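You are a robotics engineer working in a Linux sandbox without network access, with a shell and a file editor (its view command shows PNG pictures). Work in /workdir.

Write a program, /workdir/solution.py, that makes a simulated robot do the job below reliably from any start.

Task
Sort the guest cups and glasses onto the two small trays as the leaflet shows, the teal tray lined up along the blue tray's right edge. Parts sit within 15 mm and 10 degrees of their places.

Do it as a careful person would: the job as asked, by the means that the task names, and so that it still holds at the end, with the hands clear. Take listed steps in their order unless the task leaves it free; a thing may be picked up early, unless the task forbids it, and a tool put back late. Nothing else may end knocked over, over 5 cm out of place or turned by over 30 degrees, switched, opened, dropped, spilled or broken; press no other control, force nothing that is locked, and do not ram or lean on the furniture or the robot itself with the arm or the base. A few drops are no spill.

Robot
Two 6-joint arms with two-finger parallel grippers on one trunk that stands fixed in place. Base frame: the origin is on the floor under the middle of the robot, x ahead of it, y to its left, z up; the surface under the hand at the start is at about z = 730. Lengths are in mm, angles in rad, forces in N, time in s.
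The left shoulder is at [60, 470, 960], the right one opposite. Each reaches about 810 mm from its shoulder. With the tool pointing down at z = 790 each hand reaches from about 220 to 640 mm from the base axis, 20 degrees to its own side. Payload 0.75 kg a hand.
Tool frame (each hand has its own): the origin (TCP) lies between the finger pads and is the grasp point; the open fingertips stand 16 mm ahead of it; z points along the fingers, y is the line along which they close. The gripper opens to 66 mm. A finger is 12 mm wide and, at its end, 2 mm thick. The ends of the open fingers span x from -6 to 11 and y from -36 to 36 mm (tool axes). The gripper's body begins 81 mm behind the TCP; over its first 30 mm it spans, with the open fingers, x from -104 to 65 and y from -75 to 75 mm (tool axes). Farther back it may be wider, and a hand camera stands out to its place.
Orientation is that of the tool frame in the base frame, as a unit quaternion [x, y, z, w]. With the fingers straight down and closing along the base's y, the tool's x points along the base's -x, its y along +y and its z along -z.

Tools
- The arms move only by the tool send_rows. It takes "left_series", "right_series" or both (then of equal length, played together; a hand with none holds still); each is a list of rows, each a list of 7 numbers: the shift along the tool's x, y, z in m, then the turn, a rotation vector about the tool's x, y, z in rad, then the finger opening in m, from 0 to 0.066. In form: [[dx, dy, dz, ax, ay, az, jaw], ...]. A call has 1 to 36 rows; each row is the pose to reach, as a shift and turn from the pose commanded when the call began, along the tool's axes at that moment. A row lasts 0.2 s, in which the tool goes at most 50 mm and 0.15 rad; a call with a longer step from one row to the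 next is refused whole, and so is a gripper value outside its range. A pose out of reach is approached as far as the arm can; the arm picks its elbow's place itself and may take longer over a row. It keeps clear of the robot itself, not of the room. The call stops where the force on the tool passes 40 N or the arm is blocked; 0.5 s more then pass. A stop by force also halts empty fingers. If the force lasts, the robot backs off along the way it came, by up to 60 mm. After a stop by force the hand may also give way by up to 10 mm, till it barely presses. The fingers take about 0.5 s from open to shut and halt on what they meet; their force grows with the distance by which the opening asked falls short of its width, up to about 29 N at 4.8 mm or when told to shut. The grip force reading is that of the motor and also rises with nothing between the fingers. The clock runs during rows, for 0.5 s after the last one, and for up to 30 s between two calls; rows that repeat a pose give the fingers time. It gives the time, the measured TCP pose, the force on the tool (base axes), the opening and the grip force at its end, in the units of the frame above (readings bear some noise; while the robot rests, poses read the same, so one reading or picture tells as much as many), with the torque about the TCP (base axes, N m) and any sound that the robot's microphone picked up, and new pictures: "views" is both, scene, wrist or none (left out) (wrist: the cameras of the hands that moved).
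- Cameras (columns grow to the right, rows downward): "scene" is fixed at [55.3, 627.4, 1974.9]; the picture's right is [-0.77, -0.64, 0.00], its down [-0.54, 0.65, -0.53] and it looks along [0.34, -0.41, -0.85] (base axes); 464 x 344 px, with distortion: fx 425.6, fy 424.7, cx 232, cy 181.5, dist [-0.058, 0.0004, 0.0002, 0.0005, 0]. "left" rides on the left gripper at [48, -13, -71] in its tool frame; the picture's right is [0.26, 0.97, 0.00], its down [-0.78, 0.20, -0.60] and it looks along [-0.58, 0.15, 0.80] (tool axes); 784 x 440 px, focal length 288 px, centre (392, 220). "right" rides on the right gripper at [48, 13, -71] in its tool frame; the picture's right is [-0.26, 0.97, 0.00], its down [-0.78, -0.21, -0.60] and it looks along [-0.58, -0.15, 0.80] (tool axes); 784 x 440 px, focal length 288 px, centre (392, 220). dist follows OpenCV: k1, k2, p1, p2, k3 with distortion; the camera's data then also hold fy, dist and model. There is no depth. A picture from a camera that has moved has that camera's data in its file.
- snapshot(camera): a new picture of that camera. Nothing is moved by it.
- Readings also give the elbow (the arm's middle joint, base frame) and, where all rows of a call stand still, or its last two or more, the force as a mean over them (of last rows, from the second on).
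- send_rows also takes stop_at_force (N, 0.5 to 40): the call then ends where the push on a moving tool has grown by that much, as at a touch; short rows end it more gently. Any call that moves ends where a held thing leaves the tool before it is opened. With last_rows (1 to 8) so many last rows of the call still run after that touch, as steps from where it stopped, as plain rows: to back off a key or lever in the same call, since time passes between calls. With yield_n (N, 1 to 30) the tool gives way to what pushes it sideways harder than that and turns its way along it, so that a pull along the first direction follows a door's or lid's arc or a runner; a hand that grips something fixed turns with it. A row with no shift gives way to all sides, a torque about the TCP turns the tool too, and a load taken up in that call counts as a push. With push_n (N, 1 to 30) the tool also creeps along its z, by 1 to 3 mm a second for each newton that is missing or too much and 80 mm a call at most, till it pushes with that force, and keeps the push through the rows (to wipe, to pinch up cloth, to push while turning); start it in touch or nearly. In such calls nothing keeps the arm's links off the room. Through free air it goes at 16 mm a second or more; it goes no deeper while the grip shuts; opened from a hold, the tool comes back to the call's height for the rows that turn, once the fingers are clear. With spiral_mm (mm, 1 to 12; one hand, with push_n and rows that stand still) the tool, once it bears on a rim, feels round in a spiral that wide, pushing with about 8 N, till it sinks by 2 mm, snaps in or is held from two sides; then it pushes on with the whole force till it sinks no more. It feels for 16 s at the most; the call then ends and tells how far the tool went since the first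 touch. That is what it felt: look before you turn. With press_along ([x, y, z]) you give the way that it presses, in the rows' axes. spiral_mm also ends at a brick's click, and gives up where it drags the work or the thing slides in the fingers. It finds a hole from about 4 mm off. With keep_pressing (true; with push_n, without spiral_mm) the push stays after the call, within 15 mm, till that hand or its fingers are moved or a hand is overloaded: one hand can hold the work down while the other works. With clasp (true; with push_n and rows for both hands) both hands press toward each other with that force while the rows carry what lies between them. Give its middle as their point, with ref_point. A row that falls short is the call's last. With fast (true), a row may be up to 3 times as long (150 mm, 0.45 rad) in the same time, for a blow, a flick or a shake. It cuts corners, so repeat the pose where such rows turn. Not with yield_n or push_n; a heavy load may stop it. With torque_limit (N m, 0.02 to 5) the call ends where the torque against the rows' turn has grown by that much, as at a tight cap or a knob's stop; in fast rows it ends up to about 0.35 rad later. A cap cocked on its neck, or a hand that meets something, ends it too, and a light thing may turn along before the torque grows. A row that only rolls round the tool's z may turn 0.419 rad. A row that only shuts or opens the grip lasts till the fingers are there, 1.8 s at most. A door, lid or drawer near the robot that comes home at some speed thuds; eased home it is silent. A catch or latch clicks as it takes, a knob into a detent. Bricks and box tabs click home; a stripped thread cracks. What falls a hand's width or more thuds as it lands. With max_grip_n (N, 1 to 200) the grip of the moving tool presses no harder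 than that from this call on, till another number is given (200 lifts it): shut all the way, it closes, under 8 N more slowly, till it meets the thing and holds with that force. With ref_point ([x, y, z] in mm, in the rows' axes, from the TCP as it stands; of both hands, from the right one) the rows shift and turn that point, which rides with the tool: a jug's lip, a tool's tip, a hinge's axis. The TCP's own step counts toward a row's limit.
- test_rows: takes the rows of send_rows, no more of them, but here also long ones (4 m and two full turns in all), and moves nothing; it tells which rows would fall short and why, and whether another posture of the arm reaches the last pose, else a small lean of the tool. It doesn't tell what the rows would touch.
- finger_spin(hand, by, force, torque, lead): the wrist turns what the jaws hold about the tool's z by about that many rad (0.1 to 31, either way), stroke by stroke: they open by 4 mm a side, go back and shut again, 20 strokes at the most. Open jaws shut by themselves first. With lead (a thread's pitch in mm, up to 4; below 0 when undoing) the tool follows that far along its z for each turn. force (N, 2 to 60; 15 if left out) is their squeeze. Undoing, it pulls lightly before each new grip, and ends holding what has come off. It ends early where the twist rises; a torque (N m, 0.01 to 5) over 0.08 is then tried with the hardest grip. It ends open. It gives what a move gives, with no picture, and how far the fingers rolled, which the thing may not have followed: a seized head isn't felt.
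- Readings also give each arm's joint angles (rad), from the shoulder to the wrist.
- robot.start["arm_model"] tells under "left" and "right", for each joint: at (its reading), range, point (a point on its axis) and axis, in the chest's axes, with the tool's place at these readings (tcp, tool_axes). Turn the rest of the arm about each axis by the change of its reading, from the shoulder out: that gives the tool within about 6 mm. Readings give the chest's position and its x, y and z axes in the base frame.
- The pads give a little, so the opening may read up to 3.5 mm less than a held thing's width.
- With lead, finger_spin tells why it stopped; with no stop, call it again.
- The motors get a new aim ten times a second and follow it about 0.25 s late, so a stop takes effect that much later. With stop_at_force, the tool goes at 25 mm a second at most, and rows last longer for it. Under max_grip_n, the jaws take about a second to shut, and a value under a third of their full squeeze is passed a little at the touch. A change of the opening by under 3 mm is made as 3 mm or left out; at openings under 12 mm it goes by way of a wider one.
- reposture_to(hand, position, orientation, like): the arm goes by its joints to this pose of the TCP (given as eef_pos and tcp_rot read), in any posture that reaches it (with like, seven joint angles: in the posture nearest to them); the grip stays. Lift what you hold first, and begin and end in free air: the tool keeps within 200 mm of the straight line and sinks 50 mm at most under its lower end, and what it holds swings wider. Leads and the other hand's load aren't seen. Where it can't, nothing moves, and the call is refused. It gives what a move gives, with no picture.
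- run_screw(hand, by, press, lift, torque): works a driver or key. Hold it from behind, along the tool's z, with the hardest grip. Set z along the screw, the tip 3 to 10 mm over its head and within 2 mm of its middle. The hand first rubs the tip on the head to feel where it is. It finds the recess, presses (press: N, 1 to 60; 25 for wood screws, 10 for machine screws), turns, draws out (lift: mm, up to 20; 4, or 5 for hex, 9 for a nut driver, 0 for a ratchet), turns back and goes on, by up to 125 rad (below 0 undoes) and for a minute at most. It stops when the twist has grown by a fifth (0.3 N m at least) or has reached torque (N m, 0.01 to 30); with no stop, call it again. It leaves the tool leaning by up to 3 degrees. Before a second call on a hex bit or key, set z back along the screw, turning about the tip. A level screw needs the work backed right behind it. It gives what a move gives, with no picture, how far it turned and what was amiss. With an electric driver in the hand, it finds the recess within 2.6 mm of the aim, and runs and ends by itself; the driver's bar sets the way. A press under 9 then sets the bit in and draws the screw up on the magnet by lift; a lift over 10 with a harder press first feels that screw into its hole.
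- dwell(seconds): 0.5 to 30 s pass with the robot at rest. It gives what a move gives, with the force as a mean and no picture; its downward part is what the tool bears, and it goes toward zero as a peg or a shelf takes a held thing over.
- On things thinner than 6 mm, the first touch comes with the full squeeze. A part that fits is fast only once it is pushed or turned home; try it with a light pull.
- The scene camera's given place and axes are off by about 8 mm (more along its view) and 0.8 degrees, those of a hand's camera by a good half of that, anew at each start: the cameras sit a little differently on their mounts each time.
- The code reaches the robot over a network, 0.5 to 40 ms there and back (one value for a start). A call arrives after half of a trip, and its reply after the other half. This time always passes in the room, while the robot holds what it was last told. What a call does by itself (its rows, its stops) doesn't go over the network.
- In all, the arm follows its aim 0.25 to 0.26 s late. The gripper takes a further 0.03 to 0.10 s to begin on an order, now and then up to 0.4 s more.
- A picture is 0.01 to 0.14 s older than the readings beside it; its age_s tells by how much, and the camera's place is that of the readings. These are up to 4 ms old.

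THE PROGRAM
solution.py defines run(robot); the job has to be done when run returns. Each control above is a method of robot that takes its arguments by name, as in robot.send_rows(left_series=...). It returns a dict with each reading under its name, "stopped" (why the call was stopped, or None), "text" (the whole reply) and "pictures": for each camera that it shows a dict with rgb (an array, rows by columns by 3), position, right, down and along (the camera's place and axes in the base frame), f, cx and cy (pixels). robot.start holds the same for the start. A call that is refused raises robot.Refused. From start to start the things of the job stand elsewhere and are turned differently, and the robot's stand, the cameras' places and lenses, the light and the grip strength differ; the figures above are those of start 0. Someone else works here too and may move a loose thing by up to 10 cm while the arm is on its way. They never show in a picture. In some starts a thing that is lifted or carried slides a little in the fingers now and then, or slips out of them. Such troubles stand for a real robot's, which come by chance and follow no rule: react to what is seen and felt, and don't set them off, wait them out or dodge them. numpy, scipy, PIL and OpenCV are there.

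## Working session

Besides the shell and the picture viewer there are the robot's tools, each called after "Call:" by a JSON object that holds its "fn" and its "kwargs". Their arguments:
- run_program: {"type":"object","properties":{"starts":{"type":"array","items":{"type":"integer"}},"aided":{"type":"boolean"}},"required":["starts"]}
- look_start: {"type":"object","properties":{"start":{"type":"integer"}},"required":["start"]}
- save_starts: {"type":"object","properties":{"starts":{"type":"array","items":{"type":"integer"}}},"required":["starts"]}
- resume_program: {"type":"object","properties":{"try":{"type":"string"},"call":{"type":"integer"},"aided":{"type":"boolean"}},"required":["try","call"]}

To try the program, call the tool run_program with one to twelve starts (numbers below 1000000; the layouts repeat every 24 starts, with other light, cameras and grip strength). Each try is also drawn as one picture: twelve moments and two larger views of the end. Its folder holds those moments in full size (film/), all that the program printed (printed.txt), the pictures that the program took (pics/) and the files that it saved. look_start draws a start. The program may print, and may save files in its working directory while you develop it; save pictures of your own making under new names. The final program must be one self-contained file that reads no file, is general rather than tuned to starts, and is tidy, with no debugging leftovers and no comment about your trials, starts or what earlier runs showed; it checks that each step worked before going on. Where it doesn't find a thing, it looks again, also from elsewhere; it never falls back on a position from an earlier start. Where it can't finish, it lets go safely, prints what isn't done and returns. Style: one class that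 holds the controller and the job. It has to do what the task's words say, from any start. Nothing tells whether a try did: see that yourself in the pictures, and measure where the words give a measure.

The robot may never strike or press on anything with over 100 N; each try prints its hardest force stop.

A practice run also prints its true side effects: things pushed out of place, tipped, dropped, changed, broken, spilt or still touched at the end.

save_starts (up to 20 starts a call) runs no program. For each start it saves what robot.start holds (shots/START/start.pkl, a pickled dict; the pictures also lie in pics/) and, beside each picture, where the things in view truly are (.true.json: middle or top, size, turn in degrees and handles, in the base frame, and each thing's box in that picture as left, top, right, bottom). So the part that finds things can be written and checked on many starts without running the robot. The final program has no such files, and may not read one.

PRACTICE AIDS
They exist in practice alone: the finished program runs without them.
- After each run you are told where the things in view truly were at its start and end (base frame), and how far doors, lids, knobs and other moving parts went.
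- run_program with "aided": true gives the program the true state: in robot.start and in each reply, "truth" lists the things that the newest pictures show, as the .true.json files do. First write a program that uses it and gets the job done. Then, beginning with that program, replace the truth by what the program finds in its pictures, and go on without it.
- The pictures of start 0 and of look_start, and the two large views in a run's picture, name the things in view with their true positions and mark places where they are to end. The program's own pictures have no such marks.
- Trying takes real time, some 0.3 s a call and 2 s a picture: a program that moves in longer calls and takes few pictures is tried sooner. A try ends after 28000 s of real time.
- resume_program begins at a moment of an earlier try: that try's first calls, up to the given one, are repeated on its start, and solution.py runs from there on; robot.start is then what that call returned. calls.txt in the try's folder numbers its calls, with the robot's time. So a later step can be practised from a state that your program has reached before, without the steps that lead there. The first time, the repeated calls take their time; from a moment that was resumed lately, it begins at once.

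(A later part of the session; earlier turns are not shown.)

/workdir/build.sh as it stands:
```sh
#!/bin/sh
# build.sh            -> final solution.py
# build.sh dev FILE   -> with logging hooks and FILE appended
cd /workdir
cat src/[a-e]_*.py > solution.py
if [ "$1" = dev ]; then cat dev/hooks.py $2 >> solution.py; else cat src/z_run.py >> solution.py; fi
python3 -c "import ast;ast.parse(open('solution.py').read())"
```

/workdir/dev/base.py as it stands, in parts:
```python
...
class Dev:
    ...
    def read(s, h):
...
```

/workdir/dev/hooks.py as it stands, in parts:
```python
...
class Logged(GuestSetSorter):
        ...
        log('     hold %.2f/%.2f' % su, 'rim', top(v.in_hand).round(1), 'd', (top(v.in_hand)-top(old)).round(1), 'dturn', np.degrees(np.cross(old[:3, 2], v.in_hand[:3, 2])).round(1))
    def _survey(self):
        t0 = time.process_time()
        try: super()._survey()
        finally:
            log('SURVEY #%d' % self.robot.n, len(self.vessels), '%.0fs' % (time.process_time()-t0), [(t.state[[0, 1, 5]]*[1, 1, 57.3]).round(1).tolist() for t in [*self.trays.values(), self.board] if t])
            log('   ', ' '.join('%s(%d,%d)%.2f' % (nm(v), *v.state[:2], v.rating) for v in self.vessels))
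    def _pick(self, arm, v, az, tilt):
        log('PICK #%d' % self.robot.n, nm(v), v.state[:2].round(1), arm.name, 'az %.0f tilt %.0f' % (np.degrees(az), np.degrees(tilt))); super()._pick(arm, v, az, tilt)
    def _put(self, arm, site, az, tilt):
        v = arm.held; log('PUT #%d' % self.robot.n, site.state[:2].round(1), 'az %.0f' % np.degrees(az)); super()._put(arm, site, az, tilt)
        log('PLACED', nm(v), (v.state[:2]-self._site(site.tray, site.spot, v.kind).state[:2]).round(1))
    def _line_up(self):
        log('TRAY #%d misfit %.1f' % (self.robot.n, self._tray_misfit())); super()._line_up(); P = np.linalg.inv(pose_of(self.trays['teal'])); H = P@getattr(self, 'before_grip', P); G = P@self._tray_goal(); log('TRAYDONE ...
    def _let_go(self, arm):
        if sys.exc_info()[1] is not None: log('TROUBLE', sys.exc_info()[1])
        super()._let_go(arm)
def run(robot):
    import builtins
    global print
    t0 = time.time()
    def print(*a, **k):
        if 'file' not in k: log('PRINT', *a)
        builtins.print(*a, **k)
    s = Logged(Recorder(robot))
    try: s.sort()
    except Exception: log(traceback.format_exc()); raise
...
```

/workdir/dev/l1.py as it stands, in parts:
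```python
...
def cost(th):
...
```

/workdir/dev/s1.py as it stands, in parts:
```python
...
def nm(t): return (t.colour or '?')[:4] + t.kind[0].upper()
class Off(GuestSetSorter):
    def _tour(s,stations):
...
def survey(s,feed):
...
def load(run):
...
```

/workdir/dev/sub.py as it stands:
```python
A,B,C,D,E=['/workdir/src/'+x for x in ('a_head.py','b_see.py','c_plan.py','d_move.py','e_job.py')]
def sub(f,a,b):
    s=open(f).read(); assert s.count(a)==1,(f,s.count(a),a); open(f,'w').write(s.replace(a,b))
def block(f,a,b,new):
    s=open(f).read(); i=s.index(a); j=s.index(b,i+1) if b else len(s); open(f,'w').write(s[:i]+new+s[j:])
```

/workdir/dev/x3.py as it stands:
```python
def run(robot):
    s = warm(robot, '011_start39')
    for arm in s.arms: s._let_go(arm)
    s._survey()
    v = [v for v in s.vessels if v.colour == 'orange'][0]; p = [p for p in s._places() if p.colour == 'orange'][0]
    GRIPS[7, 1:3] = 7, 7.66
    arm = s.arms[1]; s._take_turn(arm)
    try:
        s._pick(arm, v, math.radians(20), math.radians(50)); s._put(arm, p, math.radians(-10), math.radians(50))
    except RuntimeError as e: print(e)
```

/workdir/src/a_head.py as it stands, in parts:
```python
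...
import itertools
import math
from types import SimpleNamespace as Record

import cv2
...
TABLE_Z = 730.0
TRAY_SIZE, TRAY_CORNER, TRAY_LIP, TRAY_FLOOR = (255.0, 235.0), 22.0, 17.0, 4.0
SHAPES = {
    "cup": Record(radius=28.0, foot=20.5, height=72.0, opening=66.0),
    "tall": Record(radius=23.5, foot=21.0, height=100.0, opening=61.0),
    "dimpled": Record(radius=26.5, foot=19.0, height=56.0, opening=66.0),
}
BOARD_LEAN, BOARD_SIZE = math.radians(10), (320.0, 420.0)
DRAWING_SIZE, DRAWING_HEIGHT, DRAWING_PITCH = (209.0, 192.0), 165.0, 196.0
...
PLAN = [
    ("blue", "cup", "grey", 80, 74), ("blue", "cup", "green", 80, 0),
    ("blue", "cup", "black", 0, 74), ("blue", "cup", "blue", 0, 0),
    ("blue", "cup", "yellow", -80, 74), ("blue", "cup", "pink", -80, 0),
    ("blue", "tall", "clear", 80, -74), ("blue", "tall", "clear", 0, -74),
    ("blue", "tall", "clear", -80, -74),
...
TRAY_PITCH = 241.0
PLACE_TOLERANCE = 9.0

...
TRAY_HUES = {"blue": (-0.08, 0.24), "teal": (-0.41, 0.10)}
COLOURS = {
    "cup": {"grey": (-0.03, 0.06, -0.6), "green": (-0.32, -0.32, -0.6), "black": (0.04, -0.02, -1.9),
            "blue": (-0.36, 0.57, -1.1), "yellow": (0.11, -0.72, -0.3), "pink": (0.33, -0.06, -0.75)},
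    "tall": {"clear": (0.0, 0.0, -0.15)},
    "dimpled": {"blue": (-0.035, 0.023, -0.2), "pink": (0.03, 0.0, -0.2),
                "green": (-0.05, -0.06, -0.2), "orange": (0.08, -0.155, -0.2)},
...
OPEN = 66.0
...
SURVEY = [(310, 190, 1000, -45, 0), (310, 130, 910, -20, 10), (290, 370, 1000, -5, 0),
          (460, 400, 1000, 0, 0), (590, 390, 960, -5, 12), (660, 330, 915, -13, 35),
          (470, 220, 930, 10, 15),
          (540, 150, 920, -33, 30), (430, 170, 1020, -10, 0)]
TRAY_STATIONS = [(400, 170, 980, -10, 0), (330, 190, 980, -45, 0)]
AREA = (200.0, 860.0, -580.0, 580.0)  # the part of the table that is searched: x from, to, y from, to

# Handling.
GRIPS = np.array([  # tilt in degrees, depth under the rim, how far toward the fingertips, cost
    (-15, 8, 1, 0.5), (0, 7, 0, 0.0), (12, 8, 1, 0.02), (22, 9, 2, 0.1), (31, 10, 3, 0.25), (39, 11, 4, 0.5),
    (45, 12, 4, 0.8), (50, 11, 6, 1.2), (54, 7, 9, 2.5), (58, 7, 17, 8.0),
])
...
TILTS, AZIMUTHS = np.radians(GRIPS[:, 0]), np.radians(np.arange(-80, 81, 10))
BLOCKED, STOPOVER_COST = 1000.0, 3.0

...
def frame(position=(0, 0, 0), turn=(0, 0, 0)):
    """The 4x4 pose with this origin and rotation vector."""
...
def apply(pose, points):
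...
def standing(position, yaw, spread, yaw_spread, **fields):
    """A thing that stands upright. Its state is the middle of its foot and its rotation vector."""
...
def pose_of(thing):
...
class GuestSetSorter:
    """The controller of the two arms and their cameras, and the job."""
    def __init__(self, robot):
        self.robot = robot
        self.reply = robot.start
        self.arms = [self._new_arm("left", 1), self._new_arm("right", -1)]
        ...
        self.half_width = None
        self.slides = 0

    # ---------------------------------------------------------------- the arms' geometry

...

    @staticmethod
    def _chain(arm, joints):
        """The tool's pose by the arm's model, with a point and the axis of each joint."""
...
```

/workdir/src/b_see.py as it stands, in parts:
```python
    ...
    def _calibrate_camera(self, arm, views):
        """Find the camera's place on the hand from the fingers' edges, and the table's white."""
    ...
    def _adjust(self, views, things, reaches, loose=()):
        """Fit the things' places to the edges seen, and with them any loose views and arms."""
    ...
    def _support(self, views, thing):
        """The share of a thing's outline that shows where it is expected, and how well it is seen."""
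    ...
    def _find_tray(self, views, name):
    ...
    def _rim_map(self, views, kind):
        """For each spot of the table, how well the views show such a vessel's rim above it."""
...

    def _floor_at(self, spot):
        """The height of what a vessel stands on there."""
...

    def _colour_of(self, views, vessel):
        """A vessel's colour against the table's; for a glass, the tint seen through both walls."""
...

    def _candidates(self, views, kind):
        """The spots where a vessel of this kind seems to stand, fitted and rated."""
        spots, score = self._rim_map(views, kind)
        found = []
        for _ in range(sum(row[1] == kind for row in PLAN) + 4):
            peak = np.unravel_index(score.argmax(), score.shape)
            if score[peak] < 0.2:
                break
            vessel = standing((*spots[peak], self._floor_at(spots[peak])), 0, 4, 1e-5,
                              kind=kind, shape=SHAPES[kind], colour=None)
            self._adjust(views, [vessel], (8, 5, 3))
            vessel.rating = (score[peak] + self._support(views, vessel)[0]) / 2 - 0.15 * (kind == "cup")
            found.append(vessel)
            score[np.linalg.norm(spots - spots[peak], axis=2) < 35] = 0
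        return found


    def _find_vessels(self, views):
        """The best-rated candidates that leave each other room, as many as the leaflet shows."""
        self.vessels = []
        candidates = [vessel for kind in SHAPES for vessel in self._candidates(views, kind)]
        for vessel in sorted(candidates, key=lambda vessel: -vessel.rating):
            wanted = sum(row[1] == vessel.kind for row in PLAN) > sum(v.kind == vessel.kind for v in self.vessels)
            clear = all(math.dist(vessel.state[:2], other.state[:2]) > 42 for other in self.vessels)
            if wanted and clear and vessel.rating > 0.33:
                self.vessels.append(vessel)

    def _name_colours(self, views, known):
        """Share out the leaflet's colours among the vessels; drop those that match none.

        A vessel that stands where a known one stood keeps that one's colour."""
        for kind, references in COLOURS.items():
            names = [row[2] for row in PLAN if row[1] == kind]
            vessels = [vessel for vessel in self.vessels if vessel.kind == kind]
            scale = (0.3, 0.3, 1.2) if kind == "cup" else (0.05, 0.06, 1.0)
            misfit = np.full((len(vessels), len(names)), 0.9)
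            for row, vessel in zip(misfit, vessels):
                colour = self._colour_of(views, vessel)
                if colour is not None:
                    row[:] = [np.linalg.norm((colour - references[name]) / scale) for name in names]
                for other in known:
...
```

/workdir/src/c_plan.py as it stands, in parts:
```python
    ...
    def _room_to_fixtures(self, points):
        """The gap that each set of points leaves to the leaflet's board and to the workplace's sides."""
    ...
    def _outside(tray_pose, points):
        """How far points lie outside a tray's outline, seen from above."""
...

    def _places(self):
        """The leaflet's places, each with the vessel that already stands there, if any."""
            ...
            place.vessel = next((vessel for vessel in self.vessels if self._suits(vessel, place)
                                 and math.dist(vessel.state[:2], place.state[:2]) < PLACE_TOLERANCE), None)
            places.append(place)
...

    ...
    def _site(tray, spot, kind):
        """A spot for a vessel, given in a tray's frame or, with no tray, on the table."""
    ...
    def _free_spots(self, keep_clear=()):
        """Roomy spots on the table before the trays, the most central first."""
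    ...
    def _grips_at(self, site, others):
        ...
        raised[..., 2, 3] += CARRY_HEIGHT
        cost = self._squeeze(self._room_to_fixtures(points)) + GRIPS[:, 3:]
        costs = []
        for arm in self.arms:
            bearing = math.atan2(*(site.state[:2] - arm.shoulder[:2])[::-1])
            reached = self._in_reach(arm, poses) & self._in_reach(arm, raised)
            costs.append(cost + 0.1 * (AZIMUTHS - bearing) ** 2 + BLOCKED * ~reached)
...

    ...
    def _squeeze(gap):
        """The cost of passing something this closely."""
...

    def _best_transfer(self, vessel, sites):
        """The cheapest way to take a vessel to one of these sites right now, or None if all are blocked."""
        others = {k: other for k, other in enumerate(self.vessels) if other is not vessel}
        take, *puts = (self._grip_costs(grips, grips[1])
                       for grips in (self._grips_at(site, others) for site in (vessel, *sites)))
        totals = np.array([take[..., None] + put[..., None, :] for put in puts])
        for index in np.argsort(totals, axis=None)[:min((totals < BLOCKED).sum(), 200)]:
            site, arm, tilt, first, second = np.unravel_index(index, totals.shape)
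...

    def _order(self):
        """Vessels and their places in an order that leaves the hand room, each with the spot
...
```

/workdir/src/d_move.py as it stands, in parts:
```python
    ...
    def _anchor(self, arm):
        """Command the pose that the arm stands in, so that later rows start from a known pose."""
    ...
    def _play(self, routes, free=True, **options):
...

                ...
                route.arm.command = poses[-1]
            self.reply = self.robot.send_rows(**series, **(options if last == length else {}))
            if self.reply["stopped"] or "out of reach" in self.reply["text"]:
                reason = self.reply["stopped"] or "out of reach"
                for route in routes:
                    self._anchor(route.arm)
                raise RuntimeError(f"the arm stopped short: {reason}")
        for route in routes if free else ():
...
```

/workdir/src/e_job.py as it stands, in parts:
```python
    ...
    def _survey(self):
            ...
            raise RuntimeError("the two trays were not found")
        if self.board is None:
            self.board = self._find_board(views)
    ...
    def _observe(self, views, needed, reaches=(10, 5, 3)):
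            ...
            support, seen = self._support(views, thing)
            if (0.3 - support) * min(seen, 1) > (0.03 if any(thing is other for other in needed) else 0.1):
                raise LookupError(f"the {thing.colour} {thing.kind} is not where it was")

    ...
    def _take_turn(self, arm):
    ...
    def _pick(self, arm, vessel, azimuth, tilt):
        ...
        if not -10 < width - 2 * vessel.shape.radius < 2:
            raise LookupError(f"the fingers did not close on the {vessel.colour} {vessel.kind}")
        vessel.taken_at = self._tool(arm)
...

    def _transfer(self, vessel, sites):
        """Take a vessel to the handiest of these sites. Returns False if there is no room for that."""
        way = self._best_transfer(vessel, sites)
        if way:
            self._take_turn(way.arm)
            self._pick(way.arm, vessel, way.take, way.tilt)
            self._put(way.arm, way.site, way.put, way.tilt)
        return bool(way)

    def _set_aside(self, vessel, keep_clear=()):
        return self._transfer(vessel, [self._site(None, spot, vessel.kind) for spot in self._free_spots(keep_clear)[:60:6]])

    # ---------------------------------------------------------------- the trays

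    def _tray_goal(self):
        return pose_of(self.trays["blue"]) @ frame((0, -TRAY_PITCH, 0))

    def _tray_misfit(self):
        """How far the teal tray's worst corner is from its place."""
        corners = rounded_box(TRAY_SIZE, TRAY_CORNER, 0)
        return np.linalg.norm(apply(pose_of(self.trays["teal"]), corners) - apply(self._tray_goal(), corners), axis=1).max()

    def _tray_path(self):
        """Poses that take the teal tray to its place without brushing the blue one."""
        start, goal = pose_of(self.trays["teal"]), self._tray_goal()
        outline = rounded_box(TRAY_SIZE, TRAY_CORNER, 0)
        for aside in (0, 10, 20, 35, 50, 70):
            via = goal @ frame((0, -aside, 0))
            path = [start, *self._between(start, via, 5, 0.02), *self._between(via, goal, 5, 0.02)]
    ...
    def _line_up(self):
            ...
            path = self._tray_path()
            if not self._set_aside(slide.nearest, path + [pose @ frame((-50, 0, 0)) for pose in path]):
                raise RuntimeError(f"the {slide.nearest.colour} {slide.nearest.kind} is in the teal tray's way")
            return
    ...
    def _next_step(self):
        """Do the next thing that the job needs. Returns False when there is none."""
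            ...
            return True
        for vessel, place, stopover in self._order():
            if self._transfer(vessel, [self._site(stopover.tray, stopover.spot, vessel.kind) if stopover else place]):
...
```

```bash
cd /workdir && export OMP_NUM_THREADS=1 && python3 - <<'P'
import sys; sys.path.insert(0,'dev')
from sub import *
block(B,"    def _floor_at(self, spot):","    def _colour_of(",'''    def _new_vessel(self, kind, spot, colour=None):
        """A vessel that stands about there, on the table or on a tray."""
        on_tray = any(self._outside(pose_of(tray), (*spot[:2], 0)) < 0 for tray in self.trays.values())
        return standing((*spot[:2], TABLE_Z + TRAY_FLOOR * on_tray), 0, 4, 1e-5,
                        kind=kind, shape=SHAPES[kind], colour=colour, on_tray=on_tray)

''')
block(B,"    def _candidates(self, views, kind):",None,'''    def _candidates(self, views, kind):
        """The spots where a vessel of this kind seems to stand, fitted and rated."""
        spots, score = self._rim_map(views, kind)
        found = []
        for _ in range(sum(row[1] == kind for row in PLAN) + 4):
            for vessel in self.vessels + found:
                score[np.linalg.norm(spots - vessel.state[:2], axis=2) < 35] = 0
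            peak = np.unravel_index(score.argmax(), score.shape)
            if score[peak] < 0.2:
                break
            vessel = self._new_vessel(kind, spots[peak])
            self._adjust(views, [vessel], (8, 5, 3))
            vessel.rating = (score[peak] + self._support(views, vessel)[0]) / 2 - 0.15 * (kind == "cup")
            found.append(vessel)
        return found

    def _missing(self, kind):
        """The leaflet's colours for a kind of vessel that no vessel has been given yet."""
        named = Counter(vessel.colour for vessel in self.vessels if vessel.kind == kind)
        return list((Counter(row[2] for row in PLAN if row[1] == kind) - named).elements())

    def _find_vessels(self, views, expected):
        """The expected vessels that show where they should, then the best-rated other candidates
        that leave each other room, up to as many as the leaflet has."""
        self.vessels = expected
        for vessel in expected:
            self._adjust(views, [vessel], (8, 5, 3))
        self.vessels = [vessel for vessel in expected if self._support(views, vessel)[0] > LEAST_SUPPORT]
        wanted = {kind: len(self._missing(kind)) for kind in SHAPES}
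        candidates = [vessel for kind in SHAPES if wanted[kind] for vessel in self._candidates(views, kind)]
        for vessel in sorted(candidates, key=lambda vessel: -vessel.rating):
            clear = all(math.dist(vessel.state[:2], other.state[:2]) > 42 for other in self.vessels)
            if wanted[vessel.kind] and clear and vessel.rating > 0.33:
                wanted[vessel.kind] -= 1
                self.vessels.append(vessel)

    def _name_colours(self, views, expected):
        """Share out the missing colours among the new vessels; drop faint ones that match none.

        A tray drowns the tint of a glass on it, so that one is named after the nearest expected glass."""
        for kind, references in COLOURS.items():
            names = self._missing(kind)
            vessels = [vessel for vessel in self.vessels if vessel.kind == kind and not vessel.colour]
            scale = (0.3, 0.3, 1.2) if kind == "cup" else (0.05, 0.06, 1.0)
            misfit = np.zeros((len(vessels), len(names)))
            for row, vessel in zip(misfit, vessels):
                colour = None if vessel.on_tray and kind != "cup" else self._colour_of(views, vessel)
                for column, name in enumerate(names):
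                    distances = [math.dist(other.state[:2], vessel.state[:2]) for other in expected
                                 if (other.kind, other.colour) == (kind, name)]
                    row[column] = (min([*distances, 450]) / 500 if colour is None else
                                   np.linalg.norm((colour - references[name]) / scale))
            for row, column in zip(*linear_sum_assignment(misfit ** 2)):
                if misfit[row, column] < 1 or vessels[row].rating > 0.55:
                    vessels[row].colour = names[column]
        self.vessels = [vessel for vessel in self.vessels if vessel.colour]
''')
sub(A,"import math\n","import math\nfrom collections import Counter\n")
sub(A,"# Handling.","LEAST_SUPPORT = 0.3  # the share of its outline that has to show for a thing to count as seen\n\n# Handling.")
sub(A,"x from, to, y from, to\n\nLEAST","x from, to, y from, to\nLEAST")
block(E,"    def _survey(self):","        if self.board is None:",'''    def _survey(self):
        """Look over the whole table, and again from elsewhere if a vessel is not accounted for."""
        known, old_trays, views = self.vessels, self.trays, []
        for arm in self.arms:
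            arm.jaw, arm.offset = OPEN, np.zeros(3)
        for shift in ((0, 0, 0, 0, 0), (-35, 30, 15, 20, 6)):
            views += self._tour(np.add(SURVEY, shift))
            for arm in self.arms:
                if arm.white is None:
                    self._calibrate_camera(arm, [view for view in views if view.arm is arm])
            self.vessels = []
            self.trays = {name: self._find_tray(views, name) for name in TRAY_HUES}
            trays = list(self.trays.values())
            self._adjust(views, trays, (45, 30, 16, 8, 4, 3), views + self.arms)
            expected = [self._expect(vessel, old_trays) for vessel in known]
            self._find_vessels(views, expected)
            self._adjust(views, trays + self.vessels, (5, 3, 3), views + self.arms)
            self._name_colours(views, expected)
            trays_found = min(self._support(views, tray)[0] for tray in trays) > LEAST_SUPPORT
            if trays_found and len(self.vessels) == len(PLAN):
                break
        if not trays_found:
            self.vessels, self.trays = known, old_trays
            raise LookupError("the two trays were not found")
''')
sub(E,'''    @staticmethod
    def _remember(''','''    def _expect(self, vessel, old_trays):
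        """A new record of a known vessel, moved along with any tray that it stood on."""
        spot = vessel.state[:3]
        for name, tray in old_trays.items():
            if self._outside(pose_of(tray), vessel.state[:3]) < 0:
                spot = apply(pose_of(self.trays[name]) @ np.linalg.inv(pose_of(tray)), vessel.state[:3])
        return self._new_vessel(vessel.kind, spot, vessel.colour)

    @staticmethod
    def _remember(''')
sub(E,"if (0.3 - support) * min","if (LEAST_SUPPORT - support) * min")
sub('/workdir/dev/hooks.py',"*v.state[:2], v.rating)","*v.state[:2], getattr(v, 'rating', 0))")
P
cat > dev/s3.py <<'P'
"""offline: last survey of a run with the places known, one or two of them forgotten / shifted"""
import sys,time; sys.path.insert(0,'/workdir/dev')
from s1 import *
for run in sys.argv[1:]:
    s,S=load(run); n0=len(s.vessels); s.vessels=[]; survey(s,S[-1]); P=s._places()
    for drop in ([],[9,12,5]):
        s.vessels=[standing(p.state+(np.array([25,20,0]) if k in drop else 0),0,1,1e-5,kind=p.kind,shape=p.shape,colour=p.colour) for k,p in enumerate(P)]
        t=time.time(); survey(s,S[-1]); print(run,n0,drop,len(s.vessels),len(s.views),'%.0fs'%(time.time()-t),[nm(p) for p in s._places() if not p.vessel],[(nm(v),round(v.rating,2)) for v in s.vessels if hasattr(v,'rating')])
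P
python3 dev/s3.py 012_start51 012_start45
```

```text
012_start51 16 [] 16 18 3s [] []
012_start51 16 [9, 12, 5] 16 36 19s [] [('pinkD', np.float64(0.74)), ('blueD', np.float64(0.69)), ('pinkC', np.float64(0.33))]
012_start45 16 [] 16 18 3s [] []
012_start45 16 [9, 12, 5] 16 18 7s [] [('blueD', np.float64(0.74)), ('pinkD', np.float64(0.68)), ('pinkC', np.float64(0.54))]
```

```bash
cd /workdir && export OMP_NUM_THREADS=1 && python3 - <<'P'
import sys; sys.path.insert(0,'dev')
from sub import *
sub(A,"        self.slides = 0\n","        self.slides = 0\n        self.mishaps = []\n")
sub(C,'''    def _places(self):''','''    def _places(self, tolerance=PLACE_TOLERANCE):''')
sub(C,"place.state[:2]) < PLACE_TOLERANCE)","place.state[:2]) < tolerance)")
sub(C,'''        cost = self._squeeze(self._room_to_fixtures(points)) + GRIPS[:, 3:]
''','''        cost = self._squeeze(self._room_to_fixtures(points)) + GRIPS[:, 3:]
        for spot, tilt in self.mishaps:
            if math.dist(spot, site.state[:2]) < 30:
                cost[TILTS == tilt] += MISHAP_COST
''')
sub(A,"BLOCKED, STOPOVER_COST = 1000.0, 3.0","BLOCKED, STOPOVER_COST, MISHAP_COST = 1000.0, 3.0, 4.0")
sub(C,'''    def _best_transfer(self, vessel, sites):''','''    def _best_transfer(self, vessel, sites, without=None):''')
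sub(C,"enumerate(self.vessels) if other is not vessel}","enumerate(self.vessels) if other is not vessel and other is not without}")
sub(C,'''        totals = np.array([take[..., None] + put[..., None, :] for put in puts])
''','''        totals = np.array([take[..., None] + put[..., None, :] for put in puts])
''')
block(E,"    def _transfer(self, vessel, sites):","    # ---------------------------------------------------------------- the trays",'''    def _transfer(self, vessel, sites):
        """Take a vessel to the handiest of these sites. Returns False if there is no room for that."""
        way = self._best_transfer(vessel, sites)
        if not way:
            return False
        self._take_turn(way.arm)
        try:
            self._pick(way.arm, vessel, way.take, way.tilt)
            self._put(way.arm, way.site, way.put, way.tilt)
        except RuntimeError:
            self.mishaps.append((vessel.state[:2], way.tilt))
            raise
        return True

    def _table_sites(self, vessel, keep_clear=()):
        return [self._site(None, spot, vessel.kind) for spot in self._free_spots(keep_clear)[:60:6]]

    def _make_room(self, vessel, place):
        """Set aside a neighbour that keeps the hand from a vessel or from its place."""
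        sites = self._table_sites(vessel)
        end, sites = (place, [place]) if self._best_transfer(vessel, sites) else (vessel, sites)
        for other in sorted(self.vessels, key=lambda other: math.dist(other.state[:2], end.state[:2]))[:7]:
            if (other is not vessel and self._best_transfer(vessel, sites, without=other)
                    and self._transfer(other, self._table_sites(other))):
                return True
        return False

''')
sub(E,'''            if not self._set_aside(slide.nearest, path + [pose @ frame((-50, 0, 0)) for pose in path]):
''','''            sites = self._table_sites(slide.nearest, path + [pose @ frame((-50, 0, 0)) for pose in path])
            if not self._transfer(slide.nearest, sites):
''')
block(E,"        for vessel, place, stopover in self._order():",None,'''        steps = self._order()
        for vessel, place, stopover in steps:
            if self._transfer(vessel, [self._site(None, stopover.spot, vessel.kind) if stopover else place]):
                return True
        return any(self._make_room(vessel, place) for vessel, place, _ in steps)

    def _report(self):
        """Print what, by the last look, is not done."""
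        if not self.trays:
            print("Not done: the trays were not found, and nothing was sorted.")
            return
        undone = [f"no {place.colour} {NAMES[place.kind]} stands at ({place.spot[0]}, {place.spot[1]}) "
                  f"on the {place.tray.colour} tray" for place in self._places(JOB_TOLERANCE) if not place.vessel]
        if self._tray_misfit() > JOB_TOLERANCE:
            undone.append("the teal tray is not lined up with the blue one")
        print("Not done: " + "; ".join(undone) + "." if undone else "Done: all stands as the leaflet shows.")

    def sort(self):
        """Survey and work in turns, until a survey leaves nothing to do."""
        for arm in self.arms:
            self._anchor(arm)
        for _ in range(ROUNDS):
            try:
                self._survey()
                steps = 0
                while steps < 2 * len(PLAN) and self._next_step():
                    steps += 1
                if not steps:
                    break
            except (LookupError, RuntimeError) as trouble:
                print(f"Looking again: {trouble}")
            finally:
                for arm in self.arms:
                    self._let_go(arm)
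        self._report()
''')
sub(A,"PLACE_TOLERANCE = 9.0","PLACE_TOLERANCE, JOB_TOLERANCE = 9.0, 15.0\nROUNDS = 10")
sub(A,"BOARD_LEAN, BOARD_SIZE",'NAMES = {"cup": "cup", "tall": "tall glass", "dimpled": "dimpled glass", "tray": "tray"}\nBOARD_LEAN, BOARD_SIZE')
s=open(E).read().replace("{thing.kind}","{NAMES[thing.kind]}").replace("{vessel.kind}","{NAMES[vessel.kind]}").replace("{slide.nearest.kind}","{NAMES[slide.nearest.kind]}"); open(E,'w').write(s)
sub(D,'''            self.reply = self.robot.send_rows(**series, **(options if last == length else {}))
''','''            try:
                self.reply = self.robot.send_rows(**series, **(options if last == length else {}))
                reason = self.reply["stopped"] or ("out of reach" if "out of reach" in self.reply["text"] else None)
            except self.robot.Refused as refusal:
                reason = f"refused, {refusal}"
''')
sub(D,'''            if self.reply["stopped"] or "out of reach" in self.reply["text"]:
                reason = self.reply["stopped"] or "out of reach"
''','''            if reason:
''')
open('src/z_run.py','w').write('''

def run(robot):
    GuestSetSorter(robot).sort()
''')
P
./build.sh dev && sed -n 1,30p dev/p1.py | head -40
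```

```text
import sys,time; sys.path.insert(0,'/workdir/dev')
from tools import *
exec(''.join(open('/workdir/src/'+f).read() for f in ('a_head.py','b_see.py','c_plan.py','d_move.py')))
KN={'guest cup':'cup','tall guest glass':'tall','dimpled guest glass':'dimpled'}
def setup(st):
    L=pickle.load(open(f'/workdir/runs/006_start{st}/log.pkl','rb')); s=GuestSetSorter(Record(start=L[0]))
    from t1 import load
    import os
    f=f'/workdir/runs/006_start{st}/world.pkl'
    if not os.path.exists(f):
        q,views=load(f'006_start{st}'); q._find_vessels(views); q._adjust(views,q.vessels+list(q.trays.values()),(5,3,3),views+q.arms); q._name_colours(views)
        b=q._find_board(views); q._adjust(views,[b],(20,10,5,3)); pickle.dump((q.vessels,q.trays,b),open(f,'wb'))
    s.vessels,s.trays,s.board=pickle.load(open(f,'rb'))
    for v in s.vessels: v.shape=SHAPES[v.kind]
    s.half_width=max(abs(v.state[1]) for v in s.vessels)+90
    g=pose_of(s.trays['blue'])@frame((0,-TRAY_PITCH,0)); s.trays['teal'].state[:2]=g[:2,3]; s.trays['teal'].state[5]=s.trays['blue'].state[5]
    return s
def gap(s,site,v,az,t):
    P=apply(grip_pose(Record(state=site.state,shape=v.shape),az,t),s._hand_points(v.shape.opening))
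    return min([s._room_to(o,P) for o in s.vessels if o is not v]+[s._room_to_fixtures(P)])
if __name__=='__main__':
  for st in map(int,sys.argv[1:]):
    s=setup(st); t0=time.time(); order=s._order(); dt=time.time()-t0; o=[]
    for v,p,stop in order:
        for site in ([stop] if stop else [])+[p]:
            m=s._best_transfer(v,[s._site(site.tray,site.spot,v.kind)])
            if m is None: o.append(f'{v.colour}{v.kind[0]}:BLOCKED')
            else: o.append('%s%s%s:%s%d(%d,%d)'%(v.colour[:4],v.kind[0].upper(),'~' if site is stop else '',m.arm.name[0],round(np.degrees(m.tilt)),min(99,gap(s,v,v,m.take,m.tilt)),min(99,gap(s,site,v,m.put,m.tilt))))
            v.state[:3]=site.state
    print(st,'%.1fs'%dt,' '.join(o))
```

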